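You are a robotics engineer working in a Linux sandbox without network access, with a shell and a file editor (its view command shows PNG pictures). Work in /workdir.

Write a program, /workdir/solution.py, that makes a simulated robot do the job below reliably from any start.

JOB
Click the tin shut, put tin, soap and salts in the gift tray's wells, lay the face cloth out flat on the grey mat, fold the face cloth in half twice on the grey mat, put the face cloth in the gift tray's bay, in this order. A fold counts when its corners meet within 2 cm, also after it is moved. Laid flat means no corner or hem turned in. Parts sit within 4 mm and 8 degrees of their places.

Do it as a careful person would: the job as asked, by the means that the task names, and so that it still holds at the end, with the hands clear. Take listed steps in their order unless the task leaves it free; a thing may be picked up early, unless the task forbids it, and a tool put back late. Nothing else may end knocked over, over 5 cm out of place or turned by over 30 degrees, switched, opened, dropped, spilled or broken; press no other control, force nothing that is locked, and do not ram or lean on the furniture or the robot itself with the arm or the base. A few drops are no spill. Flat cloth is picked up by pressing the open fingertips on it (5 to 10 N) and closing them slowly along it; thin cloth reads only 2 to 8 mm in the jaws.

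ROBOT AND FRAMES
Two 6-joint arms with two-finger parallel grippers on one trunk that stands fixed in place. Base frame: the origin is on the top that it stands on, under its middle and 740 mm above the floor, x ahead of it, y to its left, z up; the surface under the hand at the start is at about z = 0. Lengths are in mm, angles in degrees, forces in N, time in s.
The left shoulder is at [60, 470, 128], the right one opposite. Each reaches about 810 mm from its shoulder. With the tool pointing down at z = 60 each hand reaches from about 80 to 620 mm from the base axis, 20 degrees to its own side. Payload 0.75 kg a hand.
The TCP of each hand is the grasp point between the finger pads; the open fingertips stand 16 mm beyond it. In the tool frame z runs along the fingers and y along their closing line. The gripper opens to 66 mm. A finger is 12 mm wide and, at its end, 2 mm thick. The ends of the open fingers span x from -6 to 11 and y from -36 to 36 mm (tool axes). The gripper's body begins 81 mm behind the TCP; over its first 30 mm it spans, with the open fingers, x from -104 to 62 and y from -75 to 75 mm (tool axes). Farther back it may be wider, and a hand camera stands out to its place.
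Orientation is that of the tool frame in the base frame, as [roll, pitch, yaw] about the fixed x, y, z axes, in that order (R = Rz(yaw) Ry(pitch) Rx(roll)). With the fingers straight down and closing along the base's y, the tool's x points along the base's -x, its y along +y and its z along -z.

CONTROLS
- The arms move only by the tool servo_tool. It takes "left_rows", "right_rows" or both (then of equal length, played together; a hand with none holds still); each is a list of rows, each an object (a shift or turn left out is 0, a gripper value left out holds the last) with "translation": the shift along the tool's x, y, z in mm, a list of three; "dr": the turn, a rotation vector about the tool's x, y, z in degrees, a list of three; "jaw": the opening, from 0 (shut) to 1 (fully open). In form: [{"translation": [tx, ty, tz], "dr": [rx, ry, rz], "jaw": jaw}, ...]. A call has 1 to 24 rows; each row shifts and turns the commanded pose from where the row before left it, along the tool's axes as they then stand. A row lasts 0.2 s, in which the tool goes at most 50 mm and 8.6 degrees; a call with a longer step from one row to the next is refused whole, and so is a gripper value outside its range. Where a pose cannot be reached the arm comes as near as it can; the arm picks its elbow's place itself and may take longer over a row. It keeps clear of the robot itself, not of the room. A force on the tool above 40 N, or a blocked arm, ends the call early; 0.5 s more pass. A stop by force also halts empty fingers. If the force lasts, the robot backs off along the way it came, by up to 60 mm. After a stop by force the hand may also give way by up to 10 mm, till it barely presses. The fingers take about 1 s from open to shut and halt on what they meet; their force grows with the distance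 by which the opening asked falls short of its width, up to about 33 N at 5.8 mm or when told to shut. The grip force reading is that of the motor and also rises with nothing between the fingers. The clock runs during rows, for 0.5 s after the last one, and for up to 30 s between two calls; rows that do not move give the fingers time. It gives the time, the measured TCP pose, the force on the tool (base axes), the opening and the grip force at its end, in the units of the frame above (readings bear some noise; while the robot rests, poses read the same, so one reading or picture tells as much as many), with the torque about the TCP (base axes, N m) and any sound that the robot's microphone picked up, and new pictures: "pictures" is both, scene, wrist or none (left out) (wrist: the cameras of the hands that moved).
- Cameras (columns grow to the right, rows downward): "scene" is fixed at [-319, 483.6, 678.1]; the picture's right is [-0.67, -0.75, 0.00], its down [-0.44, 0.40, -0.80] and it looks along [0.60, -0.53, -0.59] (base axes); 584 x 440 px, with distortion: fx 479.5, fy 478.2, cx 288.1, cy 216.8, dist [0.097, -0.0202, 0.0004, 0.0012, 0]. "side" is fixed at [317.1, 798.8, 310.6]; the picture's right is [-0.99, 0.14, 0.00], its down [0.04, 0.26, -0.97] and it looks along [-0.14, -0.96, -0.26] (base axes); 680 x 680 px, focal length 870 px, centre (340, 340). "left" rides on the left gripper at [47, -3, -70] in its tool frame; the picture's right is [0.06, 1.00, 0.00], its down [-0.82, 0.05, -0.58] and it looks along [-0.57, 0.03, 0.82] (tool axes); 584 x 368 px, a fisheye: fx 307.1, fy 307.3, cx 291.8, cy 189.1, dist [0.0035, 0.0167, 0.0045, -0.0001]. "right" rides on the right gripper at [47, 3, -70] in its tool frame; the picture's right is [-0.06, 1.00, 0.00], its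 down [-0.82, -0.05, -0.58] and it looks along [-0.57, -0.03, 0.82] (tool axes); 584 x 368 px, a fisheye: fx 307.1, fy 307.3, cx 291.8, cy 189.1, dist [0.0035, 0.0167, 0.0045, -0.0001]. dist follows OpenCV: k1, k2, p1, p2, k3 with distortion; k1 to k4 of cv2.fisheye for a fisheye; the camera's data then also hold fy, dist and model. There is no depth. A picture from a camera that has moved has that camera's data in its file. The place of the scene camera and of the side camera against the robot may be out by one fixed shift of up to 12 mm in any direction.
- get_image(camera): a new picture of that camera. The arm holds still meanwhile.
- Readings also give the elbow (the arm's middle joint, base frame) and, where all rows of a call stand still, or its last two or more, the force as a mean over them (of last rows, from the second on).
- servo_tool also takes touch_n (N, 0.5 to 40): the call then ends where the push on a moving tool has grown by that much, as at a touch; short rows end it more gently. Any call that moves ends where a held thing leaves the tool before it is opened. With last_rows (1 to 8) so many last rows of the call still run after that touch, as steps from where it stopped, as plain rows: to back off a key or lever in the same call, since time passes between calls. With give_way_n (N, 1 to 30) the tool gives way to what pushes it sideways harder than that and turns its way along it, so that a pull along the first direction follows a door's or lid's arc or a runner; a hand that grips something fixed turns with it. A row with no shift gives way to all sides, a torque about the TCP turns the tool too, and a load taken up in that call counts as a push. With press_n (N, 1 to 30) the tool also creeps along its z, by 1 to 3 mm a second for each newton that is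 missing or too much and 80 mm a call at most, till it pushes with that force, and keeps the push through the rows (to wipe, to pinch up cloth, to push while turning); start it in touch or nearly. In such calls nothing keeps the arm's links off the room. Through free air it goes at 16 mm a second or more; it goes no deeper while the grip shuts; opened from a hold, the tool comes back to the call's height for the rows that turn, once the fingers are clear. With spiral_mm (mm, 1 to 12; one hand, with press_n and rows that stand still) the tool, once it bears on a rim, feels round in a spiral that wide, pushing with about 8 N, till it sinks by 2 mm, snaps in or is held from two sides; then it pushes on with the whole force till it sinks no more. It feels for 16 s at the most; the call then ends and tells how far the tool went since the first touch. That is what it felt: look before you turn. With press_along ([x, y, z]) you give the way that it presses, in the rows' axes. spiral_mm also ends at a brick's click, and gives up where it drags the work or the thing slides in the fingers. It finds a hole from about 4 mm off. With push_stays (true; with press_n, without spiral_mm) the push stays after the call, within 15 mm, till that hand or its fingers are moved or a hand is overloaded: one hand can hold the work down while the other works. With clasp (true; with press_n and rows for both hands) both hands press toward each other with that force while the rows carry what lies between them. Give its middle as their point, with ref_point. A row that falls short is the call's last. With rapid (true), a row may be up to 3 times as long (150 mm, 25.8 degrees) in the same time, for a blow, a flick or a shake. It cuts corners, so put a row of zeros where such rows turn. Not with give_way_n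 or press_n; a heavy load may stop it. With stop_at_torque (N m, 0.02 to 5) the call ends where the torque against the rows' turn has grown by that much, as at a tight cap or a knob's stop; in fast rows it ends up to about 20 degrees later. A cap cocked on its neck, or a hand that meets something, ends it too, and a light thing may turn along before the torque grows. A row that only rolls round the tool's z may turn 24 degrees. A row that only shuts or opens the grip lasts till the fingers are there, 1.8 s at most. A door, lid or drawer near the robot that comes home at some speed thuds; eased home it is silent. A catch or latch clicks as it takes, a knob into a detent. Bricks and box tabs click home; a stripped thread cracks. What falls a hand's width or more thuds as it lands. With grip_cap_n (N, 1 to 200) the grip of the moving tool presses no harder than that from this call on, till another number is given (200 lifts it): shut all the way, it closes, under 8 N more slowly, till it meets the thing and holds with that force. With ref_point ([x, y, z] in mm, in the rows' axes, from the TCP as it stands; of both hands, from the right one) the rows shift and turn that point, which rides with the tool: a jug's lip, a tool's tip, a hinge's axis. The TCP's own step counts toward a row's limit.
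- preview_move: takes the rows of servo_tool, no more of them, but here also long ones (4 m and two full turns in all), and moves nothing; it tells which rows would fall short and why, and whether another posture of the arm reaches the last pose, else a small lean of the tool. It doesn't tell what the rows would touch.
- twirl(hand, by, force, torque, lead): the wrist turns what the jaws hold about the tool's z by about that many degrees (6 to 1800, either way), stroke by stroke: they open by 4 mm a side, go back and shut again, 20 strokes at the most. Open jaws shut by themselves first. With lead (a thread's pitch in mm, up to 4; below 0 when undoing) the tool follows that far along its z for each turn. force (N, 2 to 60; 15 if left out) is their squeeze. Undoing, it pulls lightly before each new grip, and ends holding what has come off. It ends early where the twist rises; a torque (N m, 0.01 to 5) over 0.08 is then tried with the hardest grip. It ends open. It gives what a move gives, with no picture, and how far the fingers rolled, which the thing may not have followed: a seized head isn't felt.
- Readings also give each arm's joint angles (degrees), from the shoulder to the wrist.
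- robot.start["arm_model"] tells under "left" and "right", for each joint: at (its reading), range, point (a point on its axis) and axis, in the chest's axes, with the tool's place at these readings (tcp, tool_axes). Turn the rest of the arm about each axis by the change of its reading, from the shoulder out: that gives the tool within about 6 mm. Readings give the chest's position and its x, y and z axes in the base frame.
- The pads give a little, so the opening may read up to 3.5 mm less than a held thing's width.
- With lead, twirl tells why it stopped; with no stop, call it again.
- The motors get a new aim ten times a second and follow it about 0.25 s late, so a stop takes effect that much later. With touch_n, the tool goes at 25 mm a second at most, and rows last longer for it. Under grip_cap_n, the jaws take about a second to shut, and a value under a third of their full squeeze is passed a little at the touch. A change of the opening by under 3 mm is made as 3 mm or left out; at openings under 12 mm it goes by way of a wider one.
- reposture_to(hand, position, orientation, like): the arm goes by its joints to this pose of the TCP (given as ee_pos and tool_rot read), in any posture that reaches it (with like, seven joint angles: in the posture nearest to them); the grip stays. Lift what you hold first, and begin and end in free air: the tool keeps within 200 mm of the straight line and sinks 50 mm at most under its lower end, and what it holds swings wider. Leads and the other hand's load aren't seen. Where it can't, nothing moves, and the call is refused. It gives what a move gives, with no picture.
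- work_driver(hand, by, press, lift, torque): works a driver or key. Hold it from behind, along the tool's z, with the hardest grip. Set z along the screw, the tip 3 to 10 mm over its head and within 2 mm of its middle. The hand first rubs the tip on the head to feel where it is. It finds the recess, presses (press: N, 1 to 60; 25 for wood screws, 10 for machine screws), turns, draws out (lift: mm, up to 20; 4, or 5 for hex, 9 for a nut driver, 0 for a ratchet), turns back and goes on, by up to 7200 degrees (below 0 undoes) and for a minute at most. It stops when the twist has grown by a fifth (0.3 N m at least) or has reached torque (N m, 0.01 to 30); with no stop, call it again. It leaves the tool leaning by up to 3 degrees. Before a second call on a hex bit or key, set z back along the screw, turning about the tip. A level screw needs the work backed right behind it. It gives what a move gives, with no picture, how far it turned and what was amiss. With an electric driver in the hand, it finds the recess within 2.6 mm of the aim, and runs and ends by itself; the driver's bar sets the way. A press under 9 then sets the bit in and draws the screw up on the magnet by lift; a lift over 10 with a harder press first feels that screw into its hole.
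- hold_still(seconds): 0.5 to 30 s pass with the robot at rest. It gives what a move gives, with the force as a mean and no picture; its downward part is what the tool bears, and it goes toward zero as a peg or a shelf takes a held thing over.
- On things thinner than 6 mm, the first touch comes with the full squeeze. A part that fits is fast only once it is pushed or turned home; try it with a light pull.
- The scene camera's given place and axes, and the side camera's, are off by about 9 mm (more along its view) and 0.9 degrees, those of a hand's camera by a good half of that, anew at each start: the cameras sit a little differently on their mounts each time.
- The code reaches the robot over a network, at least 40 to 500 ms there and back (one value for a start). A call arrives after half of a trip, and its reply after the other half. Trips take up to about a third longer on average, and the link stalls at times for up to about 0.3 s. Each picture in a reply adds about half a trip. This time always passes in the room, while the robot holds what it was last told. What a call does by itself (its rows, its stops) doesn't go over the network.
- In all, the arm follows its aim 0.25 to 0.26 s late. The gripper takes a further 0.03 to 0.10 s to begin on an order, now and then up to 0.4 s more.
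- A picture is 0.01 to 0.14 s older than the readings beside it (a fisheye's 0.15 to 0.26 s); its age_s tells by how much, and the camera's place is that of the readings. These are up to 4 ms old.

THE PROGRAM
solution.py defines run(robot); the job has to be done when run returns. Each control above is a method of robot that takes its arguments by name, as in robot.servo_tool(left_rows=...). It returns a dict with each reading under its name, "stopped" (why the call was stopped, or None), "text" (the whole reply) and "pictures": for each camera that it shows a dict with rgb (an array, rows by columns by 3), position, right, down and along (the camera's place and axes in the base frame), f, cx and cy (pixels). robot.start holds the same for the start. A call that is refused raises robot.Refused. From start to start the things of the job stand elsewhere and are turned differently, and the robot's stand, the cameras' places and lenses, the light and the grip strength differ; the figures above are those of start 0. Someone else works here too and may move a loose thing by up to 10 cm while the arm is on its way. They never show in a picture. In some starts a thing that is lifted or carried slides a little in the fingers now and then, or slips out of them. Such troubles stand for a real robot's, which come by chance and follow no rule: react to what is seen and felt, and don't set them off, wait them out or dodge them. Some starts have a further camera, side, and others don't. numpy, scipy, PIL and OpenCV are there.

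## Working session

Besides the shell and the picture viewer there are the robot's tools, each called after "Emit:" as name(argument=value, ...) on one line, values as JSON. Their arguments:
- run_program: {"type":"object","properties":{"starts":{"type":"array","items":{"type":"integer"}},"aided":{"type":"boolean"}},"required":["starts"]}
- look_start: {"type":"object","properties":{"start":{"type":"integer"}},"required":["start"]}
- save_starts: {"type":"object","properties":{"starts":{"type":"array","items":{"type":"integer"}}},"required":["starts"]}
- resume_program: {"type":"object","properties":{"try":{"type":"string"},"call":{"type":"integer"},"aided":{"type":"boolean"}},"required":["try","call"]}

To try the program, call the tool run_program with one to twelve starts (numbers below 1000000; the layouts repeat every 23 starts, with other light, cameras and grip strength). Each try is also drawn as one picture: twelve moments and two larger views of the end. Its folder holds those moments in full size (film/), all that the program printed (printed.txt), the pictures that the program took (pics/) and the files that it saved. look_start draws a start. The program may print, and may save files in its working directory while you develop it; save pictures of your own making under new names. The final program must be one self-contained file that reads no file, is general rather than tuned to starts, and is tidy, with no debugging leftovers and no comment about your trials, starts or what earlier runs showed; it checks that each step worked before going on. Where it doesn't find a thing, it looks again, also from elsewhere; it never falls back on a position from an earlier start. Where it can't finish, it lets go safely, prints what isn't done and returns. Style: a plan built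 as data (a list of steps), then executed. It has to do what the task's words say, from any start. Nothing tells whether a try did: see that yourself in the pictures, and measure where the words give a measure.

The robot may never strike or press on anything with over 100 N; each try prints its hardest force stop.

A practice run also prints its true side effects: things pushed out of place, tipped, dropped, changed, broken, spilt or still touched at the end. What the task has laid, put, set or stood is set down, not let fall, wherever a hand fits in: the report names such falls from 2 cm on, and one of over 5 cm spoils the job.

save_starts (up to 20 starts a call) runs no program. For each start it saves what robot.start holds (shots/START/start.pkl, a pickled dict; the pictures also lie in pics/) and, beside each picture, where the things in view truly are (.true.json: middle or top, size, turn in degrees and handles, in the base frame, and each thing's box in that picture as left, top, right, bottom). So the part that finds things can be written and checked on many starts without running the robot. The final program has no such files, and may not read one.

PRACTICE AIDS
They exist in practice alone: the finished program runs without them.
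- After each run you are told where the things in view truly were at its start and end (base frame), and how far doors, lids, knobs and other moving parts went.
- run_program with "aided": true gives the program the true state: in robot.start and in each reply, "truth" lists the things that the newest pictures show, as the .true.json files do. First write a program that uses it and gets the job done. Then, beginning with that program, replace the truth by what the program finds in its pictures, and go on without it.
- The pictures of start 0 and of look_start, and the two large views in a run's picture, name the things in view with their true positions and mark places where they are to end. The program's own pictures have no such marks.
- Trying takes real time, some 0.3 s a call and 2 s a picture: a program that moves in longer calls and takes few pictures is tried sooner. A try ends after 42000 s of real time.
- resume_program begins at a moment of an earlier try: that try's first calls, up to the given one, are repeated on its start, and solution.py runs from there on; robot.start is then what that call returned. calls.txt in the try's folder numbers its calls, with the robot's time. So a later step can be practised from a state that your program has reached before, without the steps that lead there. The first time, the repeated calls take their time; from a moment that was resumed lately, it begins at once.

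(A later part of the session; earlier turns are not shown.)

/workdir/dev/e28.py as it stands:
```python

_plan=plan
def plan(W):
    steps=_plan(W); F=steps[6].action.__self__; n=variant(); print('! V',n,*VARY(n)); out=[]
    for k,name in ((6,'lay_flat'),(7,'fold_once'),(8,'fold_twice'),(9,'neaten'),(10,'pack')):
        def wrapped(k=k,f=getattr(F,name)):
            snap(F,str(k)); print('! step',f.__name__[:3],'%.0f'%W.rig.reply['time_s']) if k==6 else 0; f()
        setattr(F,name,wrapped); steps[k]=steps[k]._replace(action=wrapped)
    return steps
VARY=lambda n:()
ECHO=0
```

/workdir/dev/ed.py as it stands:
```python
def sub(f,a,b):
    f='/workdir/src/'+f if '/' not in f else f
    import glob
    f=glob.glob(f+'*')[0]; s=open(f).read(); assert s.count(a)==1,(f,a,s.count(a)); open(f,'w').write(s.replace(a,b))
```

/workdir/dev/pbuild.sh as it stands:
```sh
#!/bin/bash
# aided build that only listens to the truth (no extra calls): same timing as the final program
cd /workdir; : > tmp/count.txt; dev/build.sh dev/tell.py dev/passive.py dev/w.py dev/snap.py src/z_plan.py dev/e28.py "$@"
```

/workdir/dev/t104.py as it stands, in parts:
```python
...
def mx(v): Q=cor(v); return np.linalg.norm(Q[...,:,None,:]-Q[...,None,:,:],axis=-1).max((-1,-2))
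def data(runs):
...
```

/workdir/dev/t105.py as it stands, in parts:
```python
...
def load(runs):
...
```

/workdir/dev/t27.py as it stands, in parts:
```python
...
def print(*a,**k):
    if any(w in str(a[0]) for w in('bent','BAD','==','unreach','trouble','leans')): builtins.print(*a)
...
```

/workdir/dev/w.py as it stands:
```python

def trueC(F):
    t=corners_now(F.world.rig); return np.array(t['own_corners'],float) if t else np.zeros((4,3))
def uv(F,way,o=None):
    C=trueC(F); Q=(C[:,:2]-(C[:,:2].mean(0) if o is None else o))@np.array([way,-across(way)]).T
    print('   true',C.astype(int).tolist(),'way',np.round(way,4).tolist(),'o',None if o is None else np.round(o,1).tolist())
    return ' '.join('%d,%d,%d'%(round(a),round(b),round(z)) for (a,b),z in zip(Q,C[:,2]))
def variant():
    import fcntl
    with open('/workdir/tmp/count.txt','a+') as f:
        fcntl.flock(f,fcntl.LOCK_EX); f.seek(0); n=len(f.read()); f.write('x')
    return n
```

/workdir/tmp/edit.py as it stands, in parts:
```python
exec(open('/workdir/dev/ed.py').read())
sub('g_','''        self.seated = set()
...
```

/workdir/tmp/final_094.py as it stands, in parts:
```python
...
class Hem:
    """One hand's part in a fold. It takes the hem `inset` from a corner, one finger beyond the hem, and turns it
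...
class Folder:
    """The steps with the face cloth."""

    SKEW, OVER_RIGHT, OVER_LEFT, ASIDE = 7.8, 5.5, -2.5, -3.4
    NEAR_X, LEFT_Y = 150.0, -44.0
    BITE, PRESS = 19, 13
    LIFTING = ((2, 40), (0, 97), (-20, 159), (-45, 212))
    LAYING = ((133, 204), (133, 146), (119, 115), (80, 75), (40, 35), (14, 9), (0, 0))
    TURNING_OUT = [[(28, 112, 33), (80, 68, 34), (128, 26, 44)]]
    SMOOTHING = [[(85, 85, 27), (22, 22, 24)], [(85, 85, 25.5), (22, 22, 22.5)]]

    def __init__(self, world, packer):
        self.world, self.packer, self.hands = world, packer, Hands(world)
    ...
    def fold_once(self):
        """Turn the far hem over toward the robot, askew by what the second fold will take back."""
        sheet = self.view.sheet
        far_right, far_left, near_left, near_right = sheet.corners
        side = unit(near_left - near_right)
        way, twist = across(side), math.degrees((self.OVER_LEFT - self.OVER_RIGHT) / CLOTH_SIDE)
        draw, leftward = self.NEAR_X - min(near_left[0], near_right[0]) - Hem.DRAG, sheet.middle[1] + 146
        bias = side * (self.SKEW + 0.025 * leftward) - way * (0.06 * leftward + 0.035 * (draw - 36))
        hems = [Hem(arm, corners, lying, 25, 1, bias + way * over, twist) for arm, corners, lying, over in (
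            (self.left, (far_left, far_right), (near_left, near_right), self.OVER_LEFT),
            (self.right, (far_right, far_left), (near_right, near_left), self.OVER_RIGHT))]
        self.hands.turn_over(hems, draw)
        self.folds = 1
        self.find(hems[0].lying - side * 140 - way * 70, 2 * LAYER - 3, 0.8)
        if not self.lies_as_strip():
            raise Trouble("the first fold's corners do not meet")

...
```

```bash
cd /workdir && cat > dev/t115.py <<'E'
import numpy as np
np.set_printoptions(precision=2,suppress=True,linewidth=200)
A=np.load('tmp/A113.npy'); names='run start sR xR sL xL mat p t Aal Aac Bal Bac bay bp bt bAal bAac bBal bBac gap tk'.split(); c={n:A[:,i] for i,n in enumerate(names)}
print({n:(round(c[n].mean(),1),round(c[n].std(),1)) for n in names[2:]})
print('sR-sL',(c['sR']-c['sL']).mean(),(c['sR']-c['sL']).std())
X=np.c_[np.ones(len(A)),A[:,2:6]-A[:,2:6].mean(0)]
for n in names[6:20]:
    k,*_=np.linalg.lstsq(X,c[n],rcond=None); r=c[n]-X@k; print('%5s'%n,k,'se',np.sqrt(np.diag(np.linalg.inv(X.T@X)))*r.std(),'res %.1f of %.1f'%(r.std(),c[n].std()))
print(np.corrcoef(A[:,2:6].T))
E
python3 dev/t115.py; grep -h '^!' runs/094_start605/trace.txt | cut -c1-200 | tail -42; ls runs/094_start605/pics | tail -40 | tr '\n' ' '
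```

```text
{'sR': (np.float64(10.5), np.float64(2.6)), 'xR': (np.float64(9.2), np.float64(3.3)), 'sL': (np.float64(6.0), np.float64(2.2)), 'xL': (np.float64(-10.2), np.float64(3.0)), 'mat': (np.float64(16.4), np.float64(3.7)), 'p': (np.float64(-3.3), np.float64(3.7)), 't': (np.float64(2.9), np.float64(4.0)), 'Aal': (np.float64(-12.2), np.float64(4.4)), 'Aac': (np.float64(5.9), np.float64(4.6)), 'Bal': (np.float64(6.4), np.float64(2.3)), 'Bac': (np.float64(8.5), np.float64(3.0)), 'bay': (np.float64(17.5), np.float64(3.4)), 'bp': (np.float64(2.1), np.float64(4.1)), 'bt': (np.float64(-2.3), np.float64(5.8)), 'bAal': (np.float64(-9.4), np.float64(3.8)), 'bAac': (np.float64(5.8), np.float64(5.7)), 'bBal': (np.float64(10.9), np.float64(3.9)), 'bBac': (np.float64(1.0), np.float64(6.3)), 'gap': (np.float64(10.2), np.float64(1.5)), 'tk': (np.float64(12.3), np.float64(1.8))}
sR-sL 4.475 1.739073028943868
  mat [16.38  0.2   0.18 -0.04  0.26] se [0.39 0.39 0.22 0.27 0.21] res 3.5 of 3.7
    p [-3.26  0.97 -0.74 -0.36  0.43] se [0.38 0.38 0.22 0.26 0.21] res 3.4 of 3.7
    t [ 2.94  0.26 -0.06 -0.27 -0.02] se [0.44 0.44 0.25 0.31 0.24] res 4.0 of 4.0
  Aal [-12.22   0.14   0.24   0.6   -0.  ] se [0.43 0.42 0.24 0.29 0.23] res 3.8 of 4.4
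  Aac [5.86 0.03 0.88 0.23 0.27] se [0.36 0.35 0.2  0.25 0.19] res 3.2 of 4.6
  Bal [ 6.41  0.16  0.02  0.59 -0.09] se [0.16 0.16 0.09 0.11 0.09] res 1.4 of 2.3
  Bac [ 8.54 -0.04  0.11 -0.11 -1.01] se [0.11 0.11 0.06 0.07 0.06] res 1.0 of 3.0
  bay [17.48  0.26  0.    0.07  0.26] se [0.37 0.37 0.21 0.26 0.2 ] res 3.3 of 3.4
   bp [ 2.11  0.82 -0.73 -0.37  0.22] se [0.42 0.42 0.24 0.29 0.23] res 3.8 of 4.1
   bt [-2.29 -0.27  0.09 -0.1  -0.22] se [0.65 0.64 0.37 0.45 0.35] res 5.8 of 5.8
 bAal [-9.44  0.1   0.23  0.58 -0.16] se [0.34 0.34 0.19 0.23 0.18] res 3.0 of 3.8
 bAac [ 5.78 -0.41  1.23  0.36  0.14] se [0.47 0.47 0.27 0.33 0.26] res 4.2 of 5.7
 bBal [10.9   0.3   0.22  0.11 -0.4 ] se [0.36 0.35 0.2  0.25 0.19] res 3.2 of 3.9
 bBac [ 1.05 -0.42  0.07  0.32 -0.8 ] se [0.67 0.66 0.38 0.46 0.36] res 6.0 of 6.3
[[ 1.    0.69  0.75 -0.54]
 [ 0.69  1.    0.49  0.04]
 [ 0.75  0.49  1.   -0.41]
 [-0.54  0.04 -0.41  1.  ]]
!  sits the soap 0.94 [ 0.9 -1.7  2.1] -0.3
!  sits the salts 0.94 [ 1.6 -1.6  3.3] 0.0
! step lay 195
!  sheet 0.68 [289. 295. 276. 155.] 27.4 True <0.70 [106 272 271 275]>
!  sheet 1.00 [279. 280. 282. 282.] 4.5 True <1.00 [275 274 276 278]>
!  place [-17. -10.] 2 3
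!  plan 34 [(16, 45, 4), (0, 45, 8)] -6,-283,3 -281,-270,4 -278,4,3 -2,-4,6
!  corner [-3.5  1.7]
!  corner [-1.3  5.2]
!  took [8.4, 8.4] [array([-5., -6.,  3.]), array([-3.,  1.,  2.])] -31,-282,3 -274,-265,7 -262,-6,5 -25,-4,5
!  taut [array([386.5, -51.3,   5. ]), array([ 391.5, -271.8,   12. ])] -7,-277,3 -250,-263,17 -241,-4,9 -7,1,6
!  corner [-0.2  4.4]
!  corner [2.6 8.3]
!  apex ['43.5', '41.6'] -7,-282,3 -158,-275,108 -155,-10,97 -7,-4,6
!  down [array([ 1.,  1., -2.]), array([-0.,  2.,  0.])] -7,-282,3 -65,-267,36 -62,-7,32 -7,-4,6
!  open -7,-282,3 -13,-265,45 -29,-10,44 -7,-4,6
!  done -7,-282,3 1,-273,12 -18,0,17 -7,-4,6 <0.50 [ 15 274  16 278]>
!  strip [286. 141. 281. 139.] 6.0
!  lined [  0. -19.] [  0. -16.] <0.51 [ 15 274  16 278]>
!  strip [287. 141. 285. 140.] 5.8
!  plan 10 [(0, 45, 4)] -289,11,3 -279,4,12 -6,14,17 -11,3,6
!  corner [-1.4 -0.5]
!  took [11.0] [array([2., 3., 5.])] -291,21,13 -288,13,26 -28,9,17 -33,-2,6
!  taut [array([ 196.1, -321.3,   17.4])] -269,19,24 -266,10,37 -11,4,17 -16,-7,6
!  corner [ -6.2 -11.7]
!  apex ['51.3'] -158,24,115 -154,17,128 -1,10,17 -7,-1,6
!  down [array([-0., -0.,  0.])] -61,17,45 -47,9,54 -2,10,16 -7,-1,6
!  open -19,11,40 -5,8,35 -2,10,16 -7,-1,6
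!  done -14,9,24 1,5,18 -1,8,10 -7,-1,6 <4:16 al[-9  6  4 -2] ac[ 4  0  3 -6] z[24 18 10  6] top43>
!  wiped -14,9,24 1,5,18 -1,8,10 -7,-1,6 <4:16 al[-9  6  4 -2] ac[ 4  0  3 -6] z[24 18 10  6] top43>
!  square [141. 137. 147. 138.] 3.4
!  lines 0.029
!  stroked <4:16 al[-9  6  4 -2] ac[ 4  0  3 -6] z[24 18 10  6] top43> [155. -87.]
!  stroked <4:15 al[-8  6  4 -1] ac[ 4  0  3 -6] z[24 18 10  6] top43> [155. -87.]
!  square [141. 137. 147. 138.] 4.0
!  stack [ 165. -112.    0.  -91.   13.   -4.] [-3.7 -1.5] -17,13,24 -3,9,18 -5,12,10 -9,3,6
!  took 14.1 [11. -8.  9.] <4:18 al[-1  4  2 -4] ac[12 -6 -6  0] z[42 27 14  4] top47>
!  hang 9.1 <4:15 al[-1  4  3 -5] ac[ 8 -6 -4  2] z[216 200 184 178] top219> [312. 179. 223. -85.  13.  -3.] [211. 266.  19. -85.  13.  -3.]
!  laid 9.1 <4:15 al[ 0  3  2 -5] ac[ 8 -7 -4  4] z[58 41 25 19] top61>
!  free <4:19 al[-3 10  3 -9] ac[ 4 -1 -2 -1] z[45 30 19 11] top46>
!  bay <4:19 al[-3 10  3 -9] ac[ 4 -1 -2 -1] z[45 30 19 11] top46> [1. 4.]
!  square [128. 132. 140. 141.] 7.1
146_left.json 146_left.png 146_right.json 146_right.png 150_left.json 150_left.png 150_right.json 150_right.png 153_right.json 153_right.png 154_right.json 154_right.png 163_right.json 163_right.png 164_right.json 164_right.png 166_right.json 166_right.png 172_right.json 172_right.png 176_right.json 176_right.png 180_right.json 180_right.png 181_right.json 181_right.png 182_right.json 182_right.png 195_right.json 195_right.png 196_right.json 196_right.png 200_left.json 200_left.png 201_left.json 201_left.png 212_left.json 212_left.png 214_left.json 214_left.png 
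```

```bash
cd /workdir && python3 - <<'E'
exec(open('/workdir/dev/ed.py').read())
sub('i_','''    SKEW, OVER_RIGHT, OVER_LEFT, ASIDE = 7.8, 5.5, -2.5, -3.4
''','''    SKEW, OVER_RIGHT, OVER_LEFT, ASIDE, GATHER = 7.8, 5.5, -2.5, -3.4, 0.0
''')
sub('i_','''        hems = [Hem(arm, corners, lying, 25, 1, bias + way * over, twist) for arm, corners, lying, over in (
            (self.left, (far_left, far_right), (near_left, near_right), self.OVER_LEFT),
            (self.right, (far_right, far_left), (near_right, near_left), self.OVER_RIGHT))]
''','''        hems = [Hem(arm, corners, lying, 25, 1, bias + more, twist) for arm, corners, lying, more in (
            (self.left, (far_left, far_right), (near_left, near_right), way * self.OVER_LEFT - side * self.GATHER),
            (self.right, (far_right, far_left), (near_right, near_left), way * self.OVER_RIGHT))]
''')
E
cat > dev/e34.py <<'E'
def VARY(n):
    Folder.GATHER=(8,15)[n%2]; return ('g%d'%Folder.GATHER,)
E
dev/pbuild.sh dev/e34.py
```

```text
(no output)
```

Emit:
run_program(starts=[608,609,610,611,612,613,614,615,616,618,619,620], aided=true)

```text
start 608: the program ran to its end; ended at 455 s after 179 calls; force stops 0; side effects: none; picture: runs/095_start608/film.png
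truly, at the start (base frame, mm): scrub tin middle [221.0, 225.0, 23.0], turned -8.0 degrees; soap bar middle [304.0, 118.0, 20.0], turned -16.0 degrees; bath salt tube middle [320.0, 213.0, 37.0], turned -8.0 degrees; tin lid middle [209.0, 129.0, 12.0], turned -8.0 degrees; face cloth middle [302.0, -391.0, 21.0], its own corners [[282.0, -464.0, 8.0], [356.0, -397.0, 3.0], [315.0, -250.0, 3.0], [216.0, -455.0, 5.0]], 33% lying open; grey mat top [185.0, -110.0, 0.0], turned 90.0 degrees; gift tray's bay top [263.0, 166.0, 6.0], turned -8.0 degrees; gift tray middle [269.0, 206.0, 12.0], turned -8.0 degrees; cotton bud pot middle [675.0, -380.0, 48.0], turned -75.0 degrees
truly, at the end (base frame, mm): scrub tin middle [218.0, 320.0, 29.0], turned -14.0 degrees; soap bar middle [291.0, 309.0, 28.0], turned -8.0 degrees; bath salt tube middle [360.0, 299.0, 37.0], turned -8.0 degrees; tin lid middle [218.0, 320.0, 44.0], turned -10.0 degrees; face cloth middle [255.0, 158.0, 19.0], its own corners [[201.0, 231.0, 30.0], [205.0, 245.0, 22.0], [203.0, 237.0, 16.0], [215.0, 232.0, 9.0]], 26% lying open; grey mat top [185.0, -110.0, 0.0], turned 90.0 degrees; gift tray's bay top [263.0, 165.0, 6.0], turned -8.0 degrees; gift tray middle [269.0, 205.0, 12.0], turned -8.0 degrees; cotton bud pot middle [675.0, -380.0, 48.0], turned -75.0 degrees
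wall 869 s |

start 609: the program ran to its end; ended at 516 s after 192 calls; force stops 0; side effects: none; picture: runs/095_start609/film.png
truly, at the start (base frame, mm): scrub tin middle [231.0, 211.0, 23.0], turned -39.0 degrees; soap bar middle [249.0, 76.0, 20.0], turned -47.0 degrees; bath salt tube middle [311.0, 150.0, 37.0], turned -39.0 degrees; tin lid middle [172.0, 134.0, 12.0], turned -39.0 degrees; face cloth middle [285.0, -480.0, 23.0], its own corners [[284.0, -554.0, 6.0], [335.0, -471.0, 3.0], [251.0, -342.0, 3.0], [225.0, -564.0, 4.0]], 31% lying open; grey mat top [185.0, -210.0, 0.0], turned 90.0 degrees; gift tray's bay top [237.0, 138.0, 6.0], turned -39.0 degrees; gift tray middle [263.0, 170.0, 12.0], turned -39.0 degrees
truly, at the end (base frame, mm): scrub tin middle [276.0, 295.0, 29.0], turned -39.0 degrees; soap bar middle [334.0, 249.0, 28.0], turned -38.0 degrees; bath salt tube middle [388.0, 205.0, 37.0], turned -39.0 degrees; tin lid middle [276.0, 295.0, 44.0], turned -36.0 degrees; face cloth middle [237.0, 138.0, 21.0], its own corners [[230.0, 223.0, 31.0], [245.0, 234.0, 24.0], [237.0, 228.0, 17.0], [231.0, 228.0, 13.0]], 26% lying open; grey mat top [185.0, -210.0, 0.0], turned 90.0 degrees; gift tray's bay top [237.0, 138.0, 6.0], turned -39.0 degrees; gift tray middle [263.0, 170.0, 12.0], turned -39.0 degrees
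wall 935 s |

start 610: the program ran to its end; ended at 448 s after 177 calls; force stops 0; side effects: none; picture: runs/095_start610/film.png
truly, at the start (base frame, mm): scrub tin middle [222.0, 262.0, 23.0], turned -76.0 degrees; soap bar middle [156.0, 144.0, 20.0], turned -84.0 degrees; bath salt tube middle [249.0, 166.0, 37.0], turned -76.0 degrees; tin lid middle [129.0, 236.0, 12.0], turned -76.0 degrees; face cloth middle [309.0, -542.0, 23.0], its own corners [[299.0, -617.0, 5.0], [358.0, -537.0, 3.0], [291.0, -402.0, 3.0], [230.0, -619.0, 4.0]], 32% lying open; grey mat top [185.0, -210.0, 0.0], turned 90.0 degrees; gift tray's bay top [183.0, 201.0, 6.0], turned -76.0 degrees; gift tray middle [223.0, 211.0, 12.0], turned -76.0 degrees
truly, at the end (base frame, mm): scrub tin middle [308.0, 303.0, 29.0], turned -80.0 degrees; soap bar middle [326.0, 232.0, 28.0], turned -75.0 degrees; bath salt tube middle [344.0, 164.0, 37.0], turned -73.0 degrees; tin lid middle [308.0, 303.0, 44.0], turned -76.0 degrees; face cloth middle [189.0, 194.0, 22.0], its own corners [[110.0, 235.0, 35.0], [115.0, 259.0, 27.0], [127.0, 251.0, 22.0], [120.0, 239.0, 9.0]], 26% lying open; grey mat top [185.0, -210.0, 0.0], turned 90.0 degrees; gift tray's bay top [183.0, 201.0, 6.0], turned -75.0 degrees; gift tray middle [223.0, 211.0, 12.0], turned -75.0 degrees; cotton bud pot middle [675.0, -480.0, 48.0], turned -75.0 degrees
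wall 819 s |

start 611: the program ran to its end; ended at 427 s after 167 calls; force stops 0; side effects: none; picture: runs/095_start611/film.png
truly, at the start (base frame, mm): scrub tin middle [195.0, 181.0, 23.0], turned 40.0 degrees; soap bar middle [330.0, 170.0, 20.0], turned 32.0 degrees; bath salt tube middle [271.0, 246.0, 37.0], turned 40.0 degrees; tin lid middle [258.0, 107.0, 12.0], turned 40.0 degrees; face cloth middle [306.0, -482.0, 23.0], its own corners [[293.0, -555.0, 7.0], [358.0, -481.0, 3.0], [296.0, -343.0, 3.0], [228.0, -554.0, 4.0]], 32% lying open; grey mat top [185.0, -210.0, 0.0], turned 90.0 degrees; gift tray's bay top [267.0, 171.0, 6.0], turned 40.0 degrees; gift tray middle [241.0, 203.0, 12.0], turned 40.0 degrees
truly, at the end (base frame, mm): scrub tin middle [121.0, 243.0, 29.0], turned 35.0 degrees; soap bar middle [179.0, 290.0, 28.0], turned 40.0 degrees; bath salt tube middle [231.0, 333.0, 37.0], turned 38.0 degrees; tin lid middle [121.0, 243.0, 44.0], turned 39.0 degrees; face cloth middle [269.0, 160.0, 20.0], its own corners [[180.0, 175.0, 29.0], [170.0, 181.0, 19.0], [180.0, 175.0, 14.0], [188.0, 181.0, 9.0]], 27% lying open; grey mat top [185.0, -210.0, 0.0], turned 90.0 degrees; gift tray's bay top [267.0, 171.0, 6.0], turned 40.0 degrees; gift tray middle [241.0, 203.0, 12.0], turned 40.0 degrees; cotton bud pot middle [675.0, -480.0, 48.0], turned -75.0 degrees
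wall 820 s |

start 612: the program ran to its end; ended at 540 s after 215 calls; force stops 0; side effects: none; picture: runs/095_start612/film.png
truly, at the start (base frame, mm): scrub tin middle [348.0, 163.0, 23.0], turned 146.0 degrees; soap bar middle [319.0, 296.0, 20.0], turned 138.0 degrees; bath salt tube middle [264.0, 217.0, 37.0], turned 146.0 degrees; tin lid middle [400.0, 245.0, 12.0], turned 146.0 degrees; face cloth middle [315.0, -392.0, 22.0], its own corners [[303.0, -464.0, 8.0], [368.0, -389.0, 3.0], [295.0, -252.0, 3.0], [242.0, -471.0, 4.0]], 33% lying open; grey mat top [185.0, -110.0, 0.0], turned 90.0 degrees; gift tray's bay top [336.0, 235.0, 6.0], turned 146.0 degrees; gift tray middle [313.0, 201.0, 12.0], turned 146.0 degrees; cotton bud pot middle [675.0, -380.0, 48.0], turned -75.0 degrees
truly, at the end (base frame, mm): scrub tin middle [311.0, 77.0, 29.0], turned 143.0 degrees; soap bar middle [249.0, 121.0, 28.0], turned 146.0 degrees; bath salt tube middle [192.0, 158.0, 37.0], turned 154.0 degrees; tin lid middle [311.0, 77.0, 44.0], turned 147.0 degrees; face cloth middle [330.0, 234.0, 19.0], its own corners [[319.0, 326.0, 28.0], [328.0, 335.0, 23.0], [325.0, 327.0, 16.0], [330.0, 318.0, 9.0]], 27% lying open; grey mat top [185.0, -110.0, 0.0], turned 90.0 degrees; gift tray's bay top [337.0, 237.0, 6.0], turned 146.0 degrees; gift tray middle [314.0, 203.0, 12.0], turned 146.0 degrees; cotton bud pot middle [675.0, -380.0, 48.0], turned -75.0 degrees; jar candle middle [665.0, -500.0, 45.0], turned -100.0 degrees
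wall 1020 s |

start 613: the program ran to its end; ended at 546 s after 209 calls; force stops 0; side effects: none; picture: runs/095_start613/film.png
truly, at the start (base frame, mm): scrub tin middle [225.0, 52.0, 23.0], turned 45.0 degrees; soap bar middle [361.0, 55.0, 20.0], turned 37.0 degrees; bath salt tube middle [295.0, 124.0, 37.0], turned 45.0 degrees; tin lid middle [295.0, -15.0, 12.0], turned 45.0 degrees; face cloth middle [323.0, -411.0, 21.0], its own corners [[309.0, -487.0, 7.0], [379.0, -418.0, 3.0], [335.0, -269.0, 3.0], [246.0, -479.0, 4.0]], 34% lying open; grey mat top [185.0, -110.0, 0.0], turned 90.0 degrees; gift tray's bay top [298.0, 50.0, 6.0], turned 45.0 degrees; gift tray middle [269.0, 79.0, 12.0], turned 45.0 degrees; cotton bud pot middle [675.0, -380.0, 48.0], turned -75.0 degrees; jar candle middle [665.0, -500.0, 45.0], turned -100.0 degrees
truly, at the end (base frame, mm): scrub tin middle [149.0, 127.0, 29.0], turned 35.0 degrees; soap bar middle [207.0, 175.0, 28.0], turned 41.0 degrees; bath salt tube middle [258.0, 220.0, 37.0], turned 34.0 degrees; tin lid middle [149.0, 127.0, 44.0], turned 37.0 degrees; face cloth middle [306.0, 53.0, 20.0], its own corners [[216.0, 62.0, 29.0], [208.0, 73.0, 16.0], [224.0, 74.0, 15.0], [224.0, 67.0, 10.0]], 27% lying open; grey mat top [185.0, -110.0, 0.0], turned 90.0 degrees; gift tray's bay top [296.0, 59.0, 6.0], turned 41.0 degrees; gift tray middle [269.0, 90.0, 12.0], turned 41.0 degrees; cotton bud pot middle [675.0, -380.0, 48.0], turned -75.0 degrees; jar candle middle [665.0, -500.0, 45.0], turned -100.0 degrees
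wall 998 s |

start 614: the program ran to its end; ended at 476 s after 182 calls; force stops 0; side effects: none; picture: runs/095_start614/film.png
truly, at the start (base frame, mm): scrub tin middle [281.0, 268.0, 23.0], turned -102.0 degrees; soap bar middle [169.0, 190.0, 20.0], turned -110.0 degrees; bath salt tube middle [263.0, 169.0, 37.0], turned -102.0 degrees; tin lid middle [185.0, 285.0, 12.0], turned -102.0 degrees; face cloth middle [328.0, -442.0, 23.0], its own corners [[316.0, -513.0, 3.0], [379.0, -440.0, 3.0], [316.0, -302.0, 3.0], [243.0, -512.0, 4.0]], 32% lying open; grey mat top [185.0, -110.0, 0.0], turned 90.0 degrees; gift tray's bay top [219.0, 229.0, 6.0], turned -102.0 degrees; gift tray middle [259.0, 221.0, 12.0], turned -102.0 degrees
truly, at the end (base frame, mm): scrub tin middle [376.0, 266.0, 29.0], turned -103.0 degrees; soap bar middle [360.0, 193.0, 28.0], turned -101.0 degrees; bath salt tube middle [348.0, 125.0, 37.0], turned -101.0 degrees; tin lid middle [376.0, 266.0, 44.0], turned -101.0 degrees; face cloth middle [214.0, 226.0, 21.0], its own corners [[166.0, 294.0, 37.0], [174.0, 312.0, 22.0], [182.0, 307.0, 20.0], [179.0, 307.0, 9.0]], 25% lying open; grey mat top [185.0, -110.0, 0.0], turned 90.0 degrees; gift tray's bay top [219.0, 229.0, 6.0], turned -102.0 degrees; gift tray middle [259.0, 221.0, 12.0], turned -102.0 degrees
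wall 869 s |

start 615: the program ran to its end; ended at 531 s after 203 calls; force stops 0; side effects: none; picture: runs/095_start615/film.png
truly, at the start (base frame, mm): scrub tin middle [308.0, 34.0, 23.0], turned 135.0 degrees; soap bar middle [306.0, 170.0, 20.0], turned 127.0 degrees; bath salt tube middle [236.0, 104.0, 37.0], turned 135.0 degrees; tin lid middle [375.0, 104.0, 12.0], turned 135.0 degrees; face cloth middle [287.0, -554.0, 23.0], its own corners [[284.0, -629.0, 5.0], [332.0, -543.0, 3.0], [251.0, -418.0, 3.0], [218.0, -635.0, 4.0]], 31% lying open; grey mat top [185.0, -210.0, 0.0], turned 90.0 degrees; gift tray's bay top [310.0, 107.0, 6.0], turned 135.0 degrees; gift tray middle [281.0, 78.0, 12.0], turned 135.0 degrees; cotton bud pot middle [675.0, -480.0, 48.0], turned -75.0 degrees; jar candle middle [665.0, -600.0, 45.0], turned -100.0 degrees
truly, at the end (base frame, mm): scrub tin middle [254.0, -49.0, 29.0], turned 134.0 degrees; soap bar middle [202.0, 3.0, 28.0], turned 136.0 degrees; bath salt tube middle [152.0, 50.0, 37.0], turned 136.0 degrees; tin lid middle [254.0, -49.0, 44.0], turned 136.0 degrees; face cloth middle [300.0, 101.0, 19.0], its own corners [[297.0, 188.0, 30.0], [308.0, 202.0, 19.0], [306.0, 193.0, 13.0], [297.0, 186.0, 9.0]], 26% lying open; grey mat top [185.0, -210.0, 0.0], turned 90.0 degrees; gift tray's bay top [309.0, 103.0, 6.0], turned 135.0 degrees; gift tray middle [280.0, 73.0, 12.0], turned 135.0 degrees
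wall 915 s |

start 616: the program ran to its end; ended at 457 s after 181 calls; force stops 0; side effects: none; picture: runs/095_start616/film.png
truly, at the start (base frame, mm): scrub tin middle [299.0, 141.0, 23.0], turned 91.0 degrees; soap bar middle [391.0, 241.0, 20.0], turned 83.0 degrees; bath salt tube middle [295.0, 241.0, 37.0], turned 91.0 degrees; tin lid middle [396.0, 145.0, 12.0], turned 91.0 degrees; face cloth middle [273.0, -495.0, 21.0], its own corners [[247.0, -567.0, 7.0], [328.0, -507.0, 3.0], [301.0, -355.0, 3.0], [182.0, -551.0, 6.0]], 34% lying open; grey mat top [185.0, -160.0, 0.0], turned 90.0 degrees; gift tray's bay top [351.0, 192.0, 6.0], turned 91.0 degrees; gift tray middle [310.0, 191.0, 12.0], turned 91.0 degrees
truly, at the end (base frame, mm): scrub tin middle [206.0, 120.0, 29.0], turned 88.0 degrees; soap bar middle [205.0, 196.0, 28.0], turned 91.0 degrees; bath salt tube middle [202.0, 265.0, 37.0], turned 92.0 degrees; tin lid middle [206.0, 120.0, 44.0], turned 91.0 degrees; face cloth middle [344.0, 181.0, 18.0], its own corners [[290.0, 253.0, 28.0], [290.0, 264.0, 20.0], [297.0, 254.0, 14.0], [286.0, 247.0, 9.0]], 26% lying open; grey mat top [185.0, -160.0, 0.0], turned 90.0 degrees; gift tray's bay top [351.0, 192.0, 6.0], turned 91.0 degrees; gift tray middle [310.0, 191.0, 12.0], turned 91.0 degrees; cotton bud pot middle [675.0, -430.0, 48.0], turned -75.0 degrees
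wall 867 s |

start 618: the program ran to its end; ended at 646 s after 246 calls; force stops 0; side effects: none; picture: runs/095_start618/film.png
truly, at the start (base frame, mm): scrub tin middle [237.0, 86.0, 23.0], turned 91.0 degrees; soap bar middle [329.0, 185.0, 20.0], turned 83.0 degrees; bath salt tube middle [233.0, 186.0, 37.0], turned 91.0 degrees; tin lid middle [334.0, 89.0, 12.0], turned 91.0 degrees; face cloth middle [276.0, -354.0, 21.0], its own corners [[263.0, -429.0, 5.0], [332.0, -355.0, 3.0], [277.0, -213.0, 3.0], [189.0, -424.0, 4.0]], 34% lying open; grey mat top [185.0, -60.0, 0.0], turned 90.0 degrees; gift tray's bay top [289.0, 137.0, 6.0], turned 91.0 degrees; gift tray middle [248.0, 136.0, 12.0], turned 91.0 degrees
truly, at the end (base frame, mm): scrub tin middle [141.0, 67.0, 29.0], turned 88.0 degrees; soap bar middle [140.0, 140.0, 28.0], turned 89.0 degrees; bath salt tube middle [142.0, 210.0, 37.0], turned 89.0 degrees; tin lid middle [141.0, 67.0, 44.0], turned 90.0 degrees; face cloth middle [283.0, 124.0, 22.0], its own corners [[218.0, 189.0, 25.0], [228.0, 205.0, 18.0], [227.0, 189.0, 13.0], [235.0, 189.0, 9.0]], 26% lying open; grey mat top [185.0, -60.0, 0.0], turned 90.0 degrees; gift tray's bay top [288.0, 132.0, 6.0], turned 89.0 degrees; gift tray middle [247.0, 132.0, 12.0], turned 89.0 degrees; jar candle middle [665.0, -450.0, 45.0], turned -100.0 degrees
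wall 1109 s |

start 619: the program ran to its end; ended at 764 s after 266 calls; force stops 0; side effects: none; picture: runs/095_start619/film.png
truly, at the start (base frame, mm): scrub tin middle [278.0, 207.0, 23.0], turned -171.0 degrees; soap bar middle [167.0, 285.0, 20.0], turned -179.0 degrees; bath salt tube middle [180.0, 190.0, 37.0], turned -171.0 degrees; tin lid middle [261.0, 302.0, 12.0], turned -171.0 degrees; face cloth middle [271.0, -425.0, 22.0], its own corners [[253.0, -497.0, 7.0], [325.0, -427.0, 3.0], [278.0, -285.0, 3.0], [186.0, -492.0, 5.0]], 33% lying open; grey mat top [135.0, -160.0, 0.0], turned 90.0 degrees; gift tray's bay top [221.0, 252.0, 6.0], turned -171.0 degrees; gift tray middle [227.0, 211.0, 12.0], turned -171.0 degrees; cotton bud pot middle [625.0, -430.0, 48.0], turned -75.0 degrees
truly, at the end (base frame, mm): scrub tin middle [309.0, 117.0, 29.0], turned -175.0 degrees; soap bar middle [235.0, 107.0, 28.0], turned -171.0 degrees; bath salt tube middle [167.0, 96.0, 37.0], turned -172.0 degrees; tin lid middle [309.0, 117.0, 44.0], turned -171.0 degrees; face cloth middle [225.0, 241.0, 21.0], its own corners [[156.0, 297.0, 30.0], [159.0, 314.0, 20.0], [158.0, 297.0, 16.0], [156.0, 297.0, 10.0]], 26% lying open; grey mat top [135.0, -160.0, 0.0], turned 90.0 degrees; gift tray's bay top [221.0, 252.0, 6.0], turned -171.0 degrees; gift tray middle [227.0, 211.0, 12.0], turned -171.0 degrees; cotton bud pot middle [625.0, -430.0, 48.0], turned -75.0 degrees; jar candle middle [615.0, -550.0, 45.0], turned -100.0 degrees
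wall 1298 s |

start 620: the program ran to its end; ended at 478 s after 181 calls; force stops 0; side effects: none; picture: runs/095_start620/film.png
truly, at the start (base frame, mm): scrub tin middle [305.0, 185.0, 23.0], turned -144.0 degrees; soap bar middle [170.0, 205.0, 20.0], turned -152.0 degrees; bath salt tube middle [225.0, 125.0, 37.0], turned -144.0 degrees; tin lid middle [246.0, 263.0, 12.0], turned -144.0 degrees; face cloth middle [366.0, -539.0, 22.0], its own corners [[317.0, -595.0, 5.0], [410.0, -564.0, 3.0], [430.0, -412.0, 3.0], [266.0, -567.0, 4.0]], 32% lying open; grey mat top [185.0, -210.0, 0.0], turned 90.0 degrees; gift tray's bay top [233.0, 199.0, 6.0], turned -144.0 degrees; gift tray middle [257.0, 166.0, 12.0], turned -144.0 degrees
truly, at the end (base frame, mm): scrub tin middle [373.0, 119.0, 29.0], turned -148.0 degrees; soap bar middle [313.0, 78.0, 28.0], turned -144.0 degrees; bath salt tube middle [257.0, 36.0, 37.0], turned -144.0 degrees; tin lid middle [373.0, 119.0, 44.0], turned -144.0 degrees; face cloth middle [235.0, 196.0, 19.0], its own corners [[153.0, 221.0, 32.0], [146.0, 233.0, 20.0], [154.0, 213.0, 14.0], [152.0, 201.0, 14.0]], 27% lying open; grey mat top [185.0, -210.0, 0.0], turned 90.0 degrees; gift tray's bay top [233.0, 200.0, 6.0], turned -144.0 degrees; gift tray middle [257.0, 166.0, 12.0], turned -144.0 degrees; cotton bud pot middle [675.0, -480.0, 48.0], turned -75.0 degrees
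wall 906 s |
```

```bash
cd /workdir && T=stroked,bay python3 dev/t48.py 95 | sort -k2,2 -s; grep -h "could\|not done" runs/095_*/trace.txt; for d in runs/095_*; do echo $d $(grep -E '^!  (lines|took)' $d/trace.txt | awk '{print $2,$3}' | tr '\n' ' ') $(grep -E '^!  done' $d/trace.txt | tail -2| head -1 | cut -c9-); done
```

```text
608 g15             |  4   3   0  -6 || 18: -18   0 |  1   4 | -0   2 z21 || 18: -18  -2 |  1   4 | -0   0 z22 || 16: -15  -2 |  3 -12 |  3  -6 z30
609 g15             |  0  -1  -4  -7 || 22: -21  -3 | -5   6 | -3   2 z23 || 22: -21  -5 | -4   6 | -2   2 z23 || 19: -18  -6 |  4   5 |  2   2 z31
610 g15             | -6 -10 -12  -1 || 31: -27  -7 |-12   0 |-10  -8 z21 || 35: -27 -14 |-13   0 | -9 -12 z20 || 25: -22 -10 | 10  10 |  4 -10 z35
611 g15             |  2   2  -3  -7 || 19: -19   2 | -3   6 |  1   2 z21 || 18: -18  -1 | -3   6 |  2   0 z21 || 18: -11   3 |  0 -10 |  6  -6 z29
619 g15             |  1  -2  -5  -6 || 18: -18  -1 | -5   6 |  6   2 z26 || 18: -18  -4 | -4   5 |  6   0 z27 || 17: -16  -6 |  0   2 |  8   2 z30
620 g15             |  1  -1  -3  -5 || 19: -19  -4 | -3   2 |  7   6 z21 || 20: -18  -4 | -3   4 |  8   4 z21 || 33: -14  -2 |  8   9 | 18  10 z32
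612 g8              |  4  -2   2  -8 || 16: -15  -3 |  3   7 |  1   1 z21 || 15: -14  -6 |  2   7 |  2   0 z22 || 17: -12  -2 |  4 -10 |  4  -8 z28
613 g8              |  5   6   1  -9 || 17: -17   1 |  3   8 |  1  -6 z22 || 17: -17  -1 |  2   8 |  2  -6 z22 || 16: -12  -1 |  4   5 |  6 -11 z29
614 g8              |  1   2  -2  -2 || 21: -21   0 | -1   1 | -7  -2 z23 || 22: -22  -4 | -2   1 | -6  -4 z23 || 21: -19  -5 |  0   3 | -6  -9 z37
615 g8              |  7   4   1 -10 || 16: -15   4 |  3   9 | -3   4 z24 || 16: -16   2 |  2  10 | -3   2 z24 || 19: -17   1 | 11   3 |  5  -3 z30
616 g8              |  5   6   3  -9 || 13: -13   2 |  3   8 |  1  -4 z21 || 12: -12  -1 |  2   8 |  2  -4 z21 || 17: -11  -1 |  6  11 |  8  -1 z28
618 g8              |  4  -1   0  -9 || 16: -15  -4 |  1   8 | -1   0 z21 || 17: -15  -7 |  0   8 | -0  -0 z21 || 19: -16 -10 |  0  -7 |  8  -8 z25
start variant         | fold1 R(s,x) L(s,x) | max c0-c1 | c2-c3 | mov-lie  z0 || bay max ...
runs/095_start608 took [3.6, took [7.4] lines 0.030 took 9.8 -5,-279,3 -2,-275,14 -16,-1,14 -10,-1,6 <0.50 [ 12 274 10 278]>
runs/095_start609 took [4.0, took [7.6] lines 0.036 took 12.2 2,-276,3 1,-276,14 -7,-3,13 0,1,5 <0.52 [ 11 273 11 277]>
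runs/095_start610 took [4.6, took [8.6] lines 0.040 took 11.6 1,-269,3 -9,-275,15 -1,-4,14 0,8,5 <0.52 [ 17 271 15 277]>
runs/095_start611 took [4.1, took [7.7] lines 0.037 took 11.6 1,-278,3 3,-276,16 -5,-3,15 2,0,5 <0.51 [ 13 273 13 278]>
runs/095_start612 took [3.9, took [7.2] lines 0.033 took 9.6 -7,-273,3 -9,-269,14 -17,3,15 -9,1,5 <0.51 [ 12 273 14 274]>
runs/095_start613 took [4.3, took [7.9] lines 0.038 took 11.9 3,-275,3 9,-270,12 -10,4,15 -1,3,8 <0.50 [ 12 274 11 278]>
runs/095_start614 took [8.4, took [8.9] lines 0.034 took 13.0 5,-279,3 7,-278,13 -3,-3,13 -1,-1,5 <0.51 [ 10 275 8 278]>
runs/095_start615 took [3.9, took [9.8] lines 0.035 took 10.1 4,-276,3 8,-269,16 -15,2,14 -5,1,7 <0.52 [ 15 272 12 277]>
runs/095_start616 took [4.7, took [8.5] lines 0.035 took 12.1 7,-276,3 13,-271,13 -11,2,15 -2,-1,8 <0.52 [ 12 273 12 275]>
runs/095_start618 took [4.0, took [7.1] lines 0.040 took 10.8 8,-273,3 7,-269,14 -6,4,14 3,4,6 <0.52 [ 12 274 12 277]>
runs/095_start619 took [4.7, took [8.7] lines 0.029 took 14.3 -5,-276,3 -7,-275,16 -11,-4,15 -5,1,7 <0.51 [ 13 271 12 277]>
runs/095_start620 took [3.9, took [8.1] lines 0.035 took 12.7 -12,-275,3 -13,-274,15 -18,-2,15 -13,1,5 <0.51 [ 12 272 11 275]>
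```

```bash
cd /workdir && cp tmp/src_094/i_folder.py src/i_folder.py && cat > dev/t116.py <<'E'
exec(open('/workdir/dev/t104.py').read().split('if __name__')[0])
# p t Aal Aac Bal Bac ; effect of one mm more of each knob
SK=np.array([-0.55,0,1.5,1.3,1.3,1.0]); AS=np.array([0,1.,0,0,0,0]); FL=np.array([-0.4,0,0,0,0,0]); SM=np.array([0.35,-1.15,0.7,-2.3,0,0])
OR=np.array([-0.74,0,0.24,1.0,0,0.1]); OL=np.array([0.4,0,0,0.2,0,-1.0])
off={74:-0.7*SK+1.8*AS+2*FL,80:1.3*AS}
Ms,Bs=[],[]
for r in (71,72,73,74,75,76,80,83,84,85,94):
    M,B=data([r]); o=off.get(r,0*SK)
    if len(M): Ms.append(M-o+SM)
    Bs.append(B-o+(SM if r!=94 else 0))
M,B=np.vstack(Ms),np.vstack(Bs); print(len(M),len(B),M.mean(0),B.mean(0))
rng=np.random.default_rng(0); J=lambda X:(X[None]+rng.normal(0,1.0,(100,)+X.shape)).reshape(-1,6); m,b=J(M),J(B)
def ev(k):
    d=np.array(k)@np.array([SK,AS,FL,OR,OL]); return (mx(m+d)<=20).mean(),(mx(b+d)<=20).mean()
print('now',np.round(np.array(ev([0]*5))*100))
res=sorted(((np.prod(ev(k)),k) for k in itertools.product((-1.5,-1,-.5,0),(0,1,2,3),(-2,0,2,4),(-2,0,2),(-2,0,2))),reverse=True)
for r,k in res[:14]: print('skew aside flap overR overL',k,'%.3f'%r,np.round(np.array(ev(k))*100))
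for k in [(-.6,1.6,0,0,0),(-.6,1,0,0,0),(-1,2,0,0,0),(-.6,1.6,2,0,0)]: print(k,np.round(np.array(ev(k))*100))
E
python3 dev/t116.py
```

```text
68 127 [ -3.1   1.2 -11.1   4.1   6.6   8.4] [ 1.8 -4.1 -8.   4.5 10.6  0.5]
now [88. 81.]
skew aside flap overR overL (-1, 2, 2, 0, 0) 0.752 [87. 87.]
skew aside flap overR overL (-1, 3, 4, 0, 2) 0.751 [86. 87.]
skew aside flap overR overL (-0.5, 2, 4, 0, 2) 0.751 [87. 86.]
skew aside flap overR overL (-1, 2, 4, 0, 2) 0.751 [87. 86.]
skew aside flap overR overL (-0.5, 3, 4, 0, 2) 0.750 [86. 87.]
skew aside flap overR overL (-0.5, 2, 4, -2, 0) 0.747 [88. 85.]
skew aside flap overR overL (-0.5, 2, 2, 0, 2) 0.747 [88. 85.]
skew aside flap overR overL (0, 3, 4, -2, 2) 0.747 [89. 84.]
skew aside flap overR overL (-1.5, 2, 2, 0, 0) 0.746 [86. 86.]
skew aside flap overR overL (-1, 3, 2, 0, 0) 0.746 [85. 87.]
skew aside flap overR overL (-0.5, 3, 2, 0, 2) 0.746 [87. 86.]
skew aside flap overR overL (0, 2, 4, -2, 2) 0.746 [90. 83.]
skew aside flap overR overL (-0.5, 3, 4, -2, 0) 0.745 [87. 86.]
skew aside flap overR overL (-1, 1, 2, 0, 0) 0.745 [88. 85.]
(-0.6, 1.6, 0, 0, 0) [88. 84.]
(-0.6, 1, 0, 0, 0) [88. 83.]
(-1, 2, 0, 0, 0) [88. 85.]
(-0.6, 1.6, 2, 0, 0) [87. 86.]
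```

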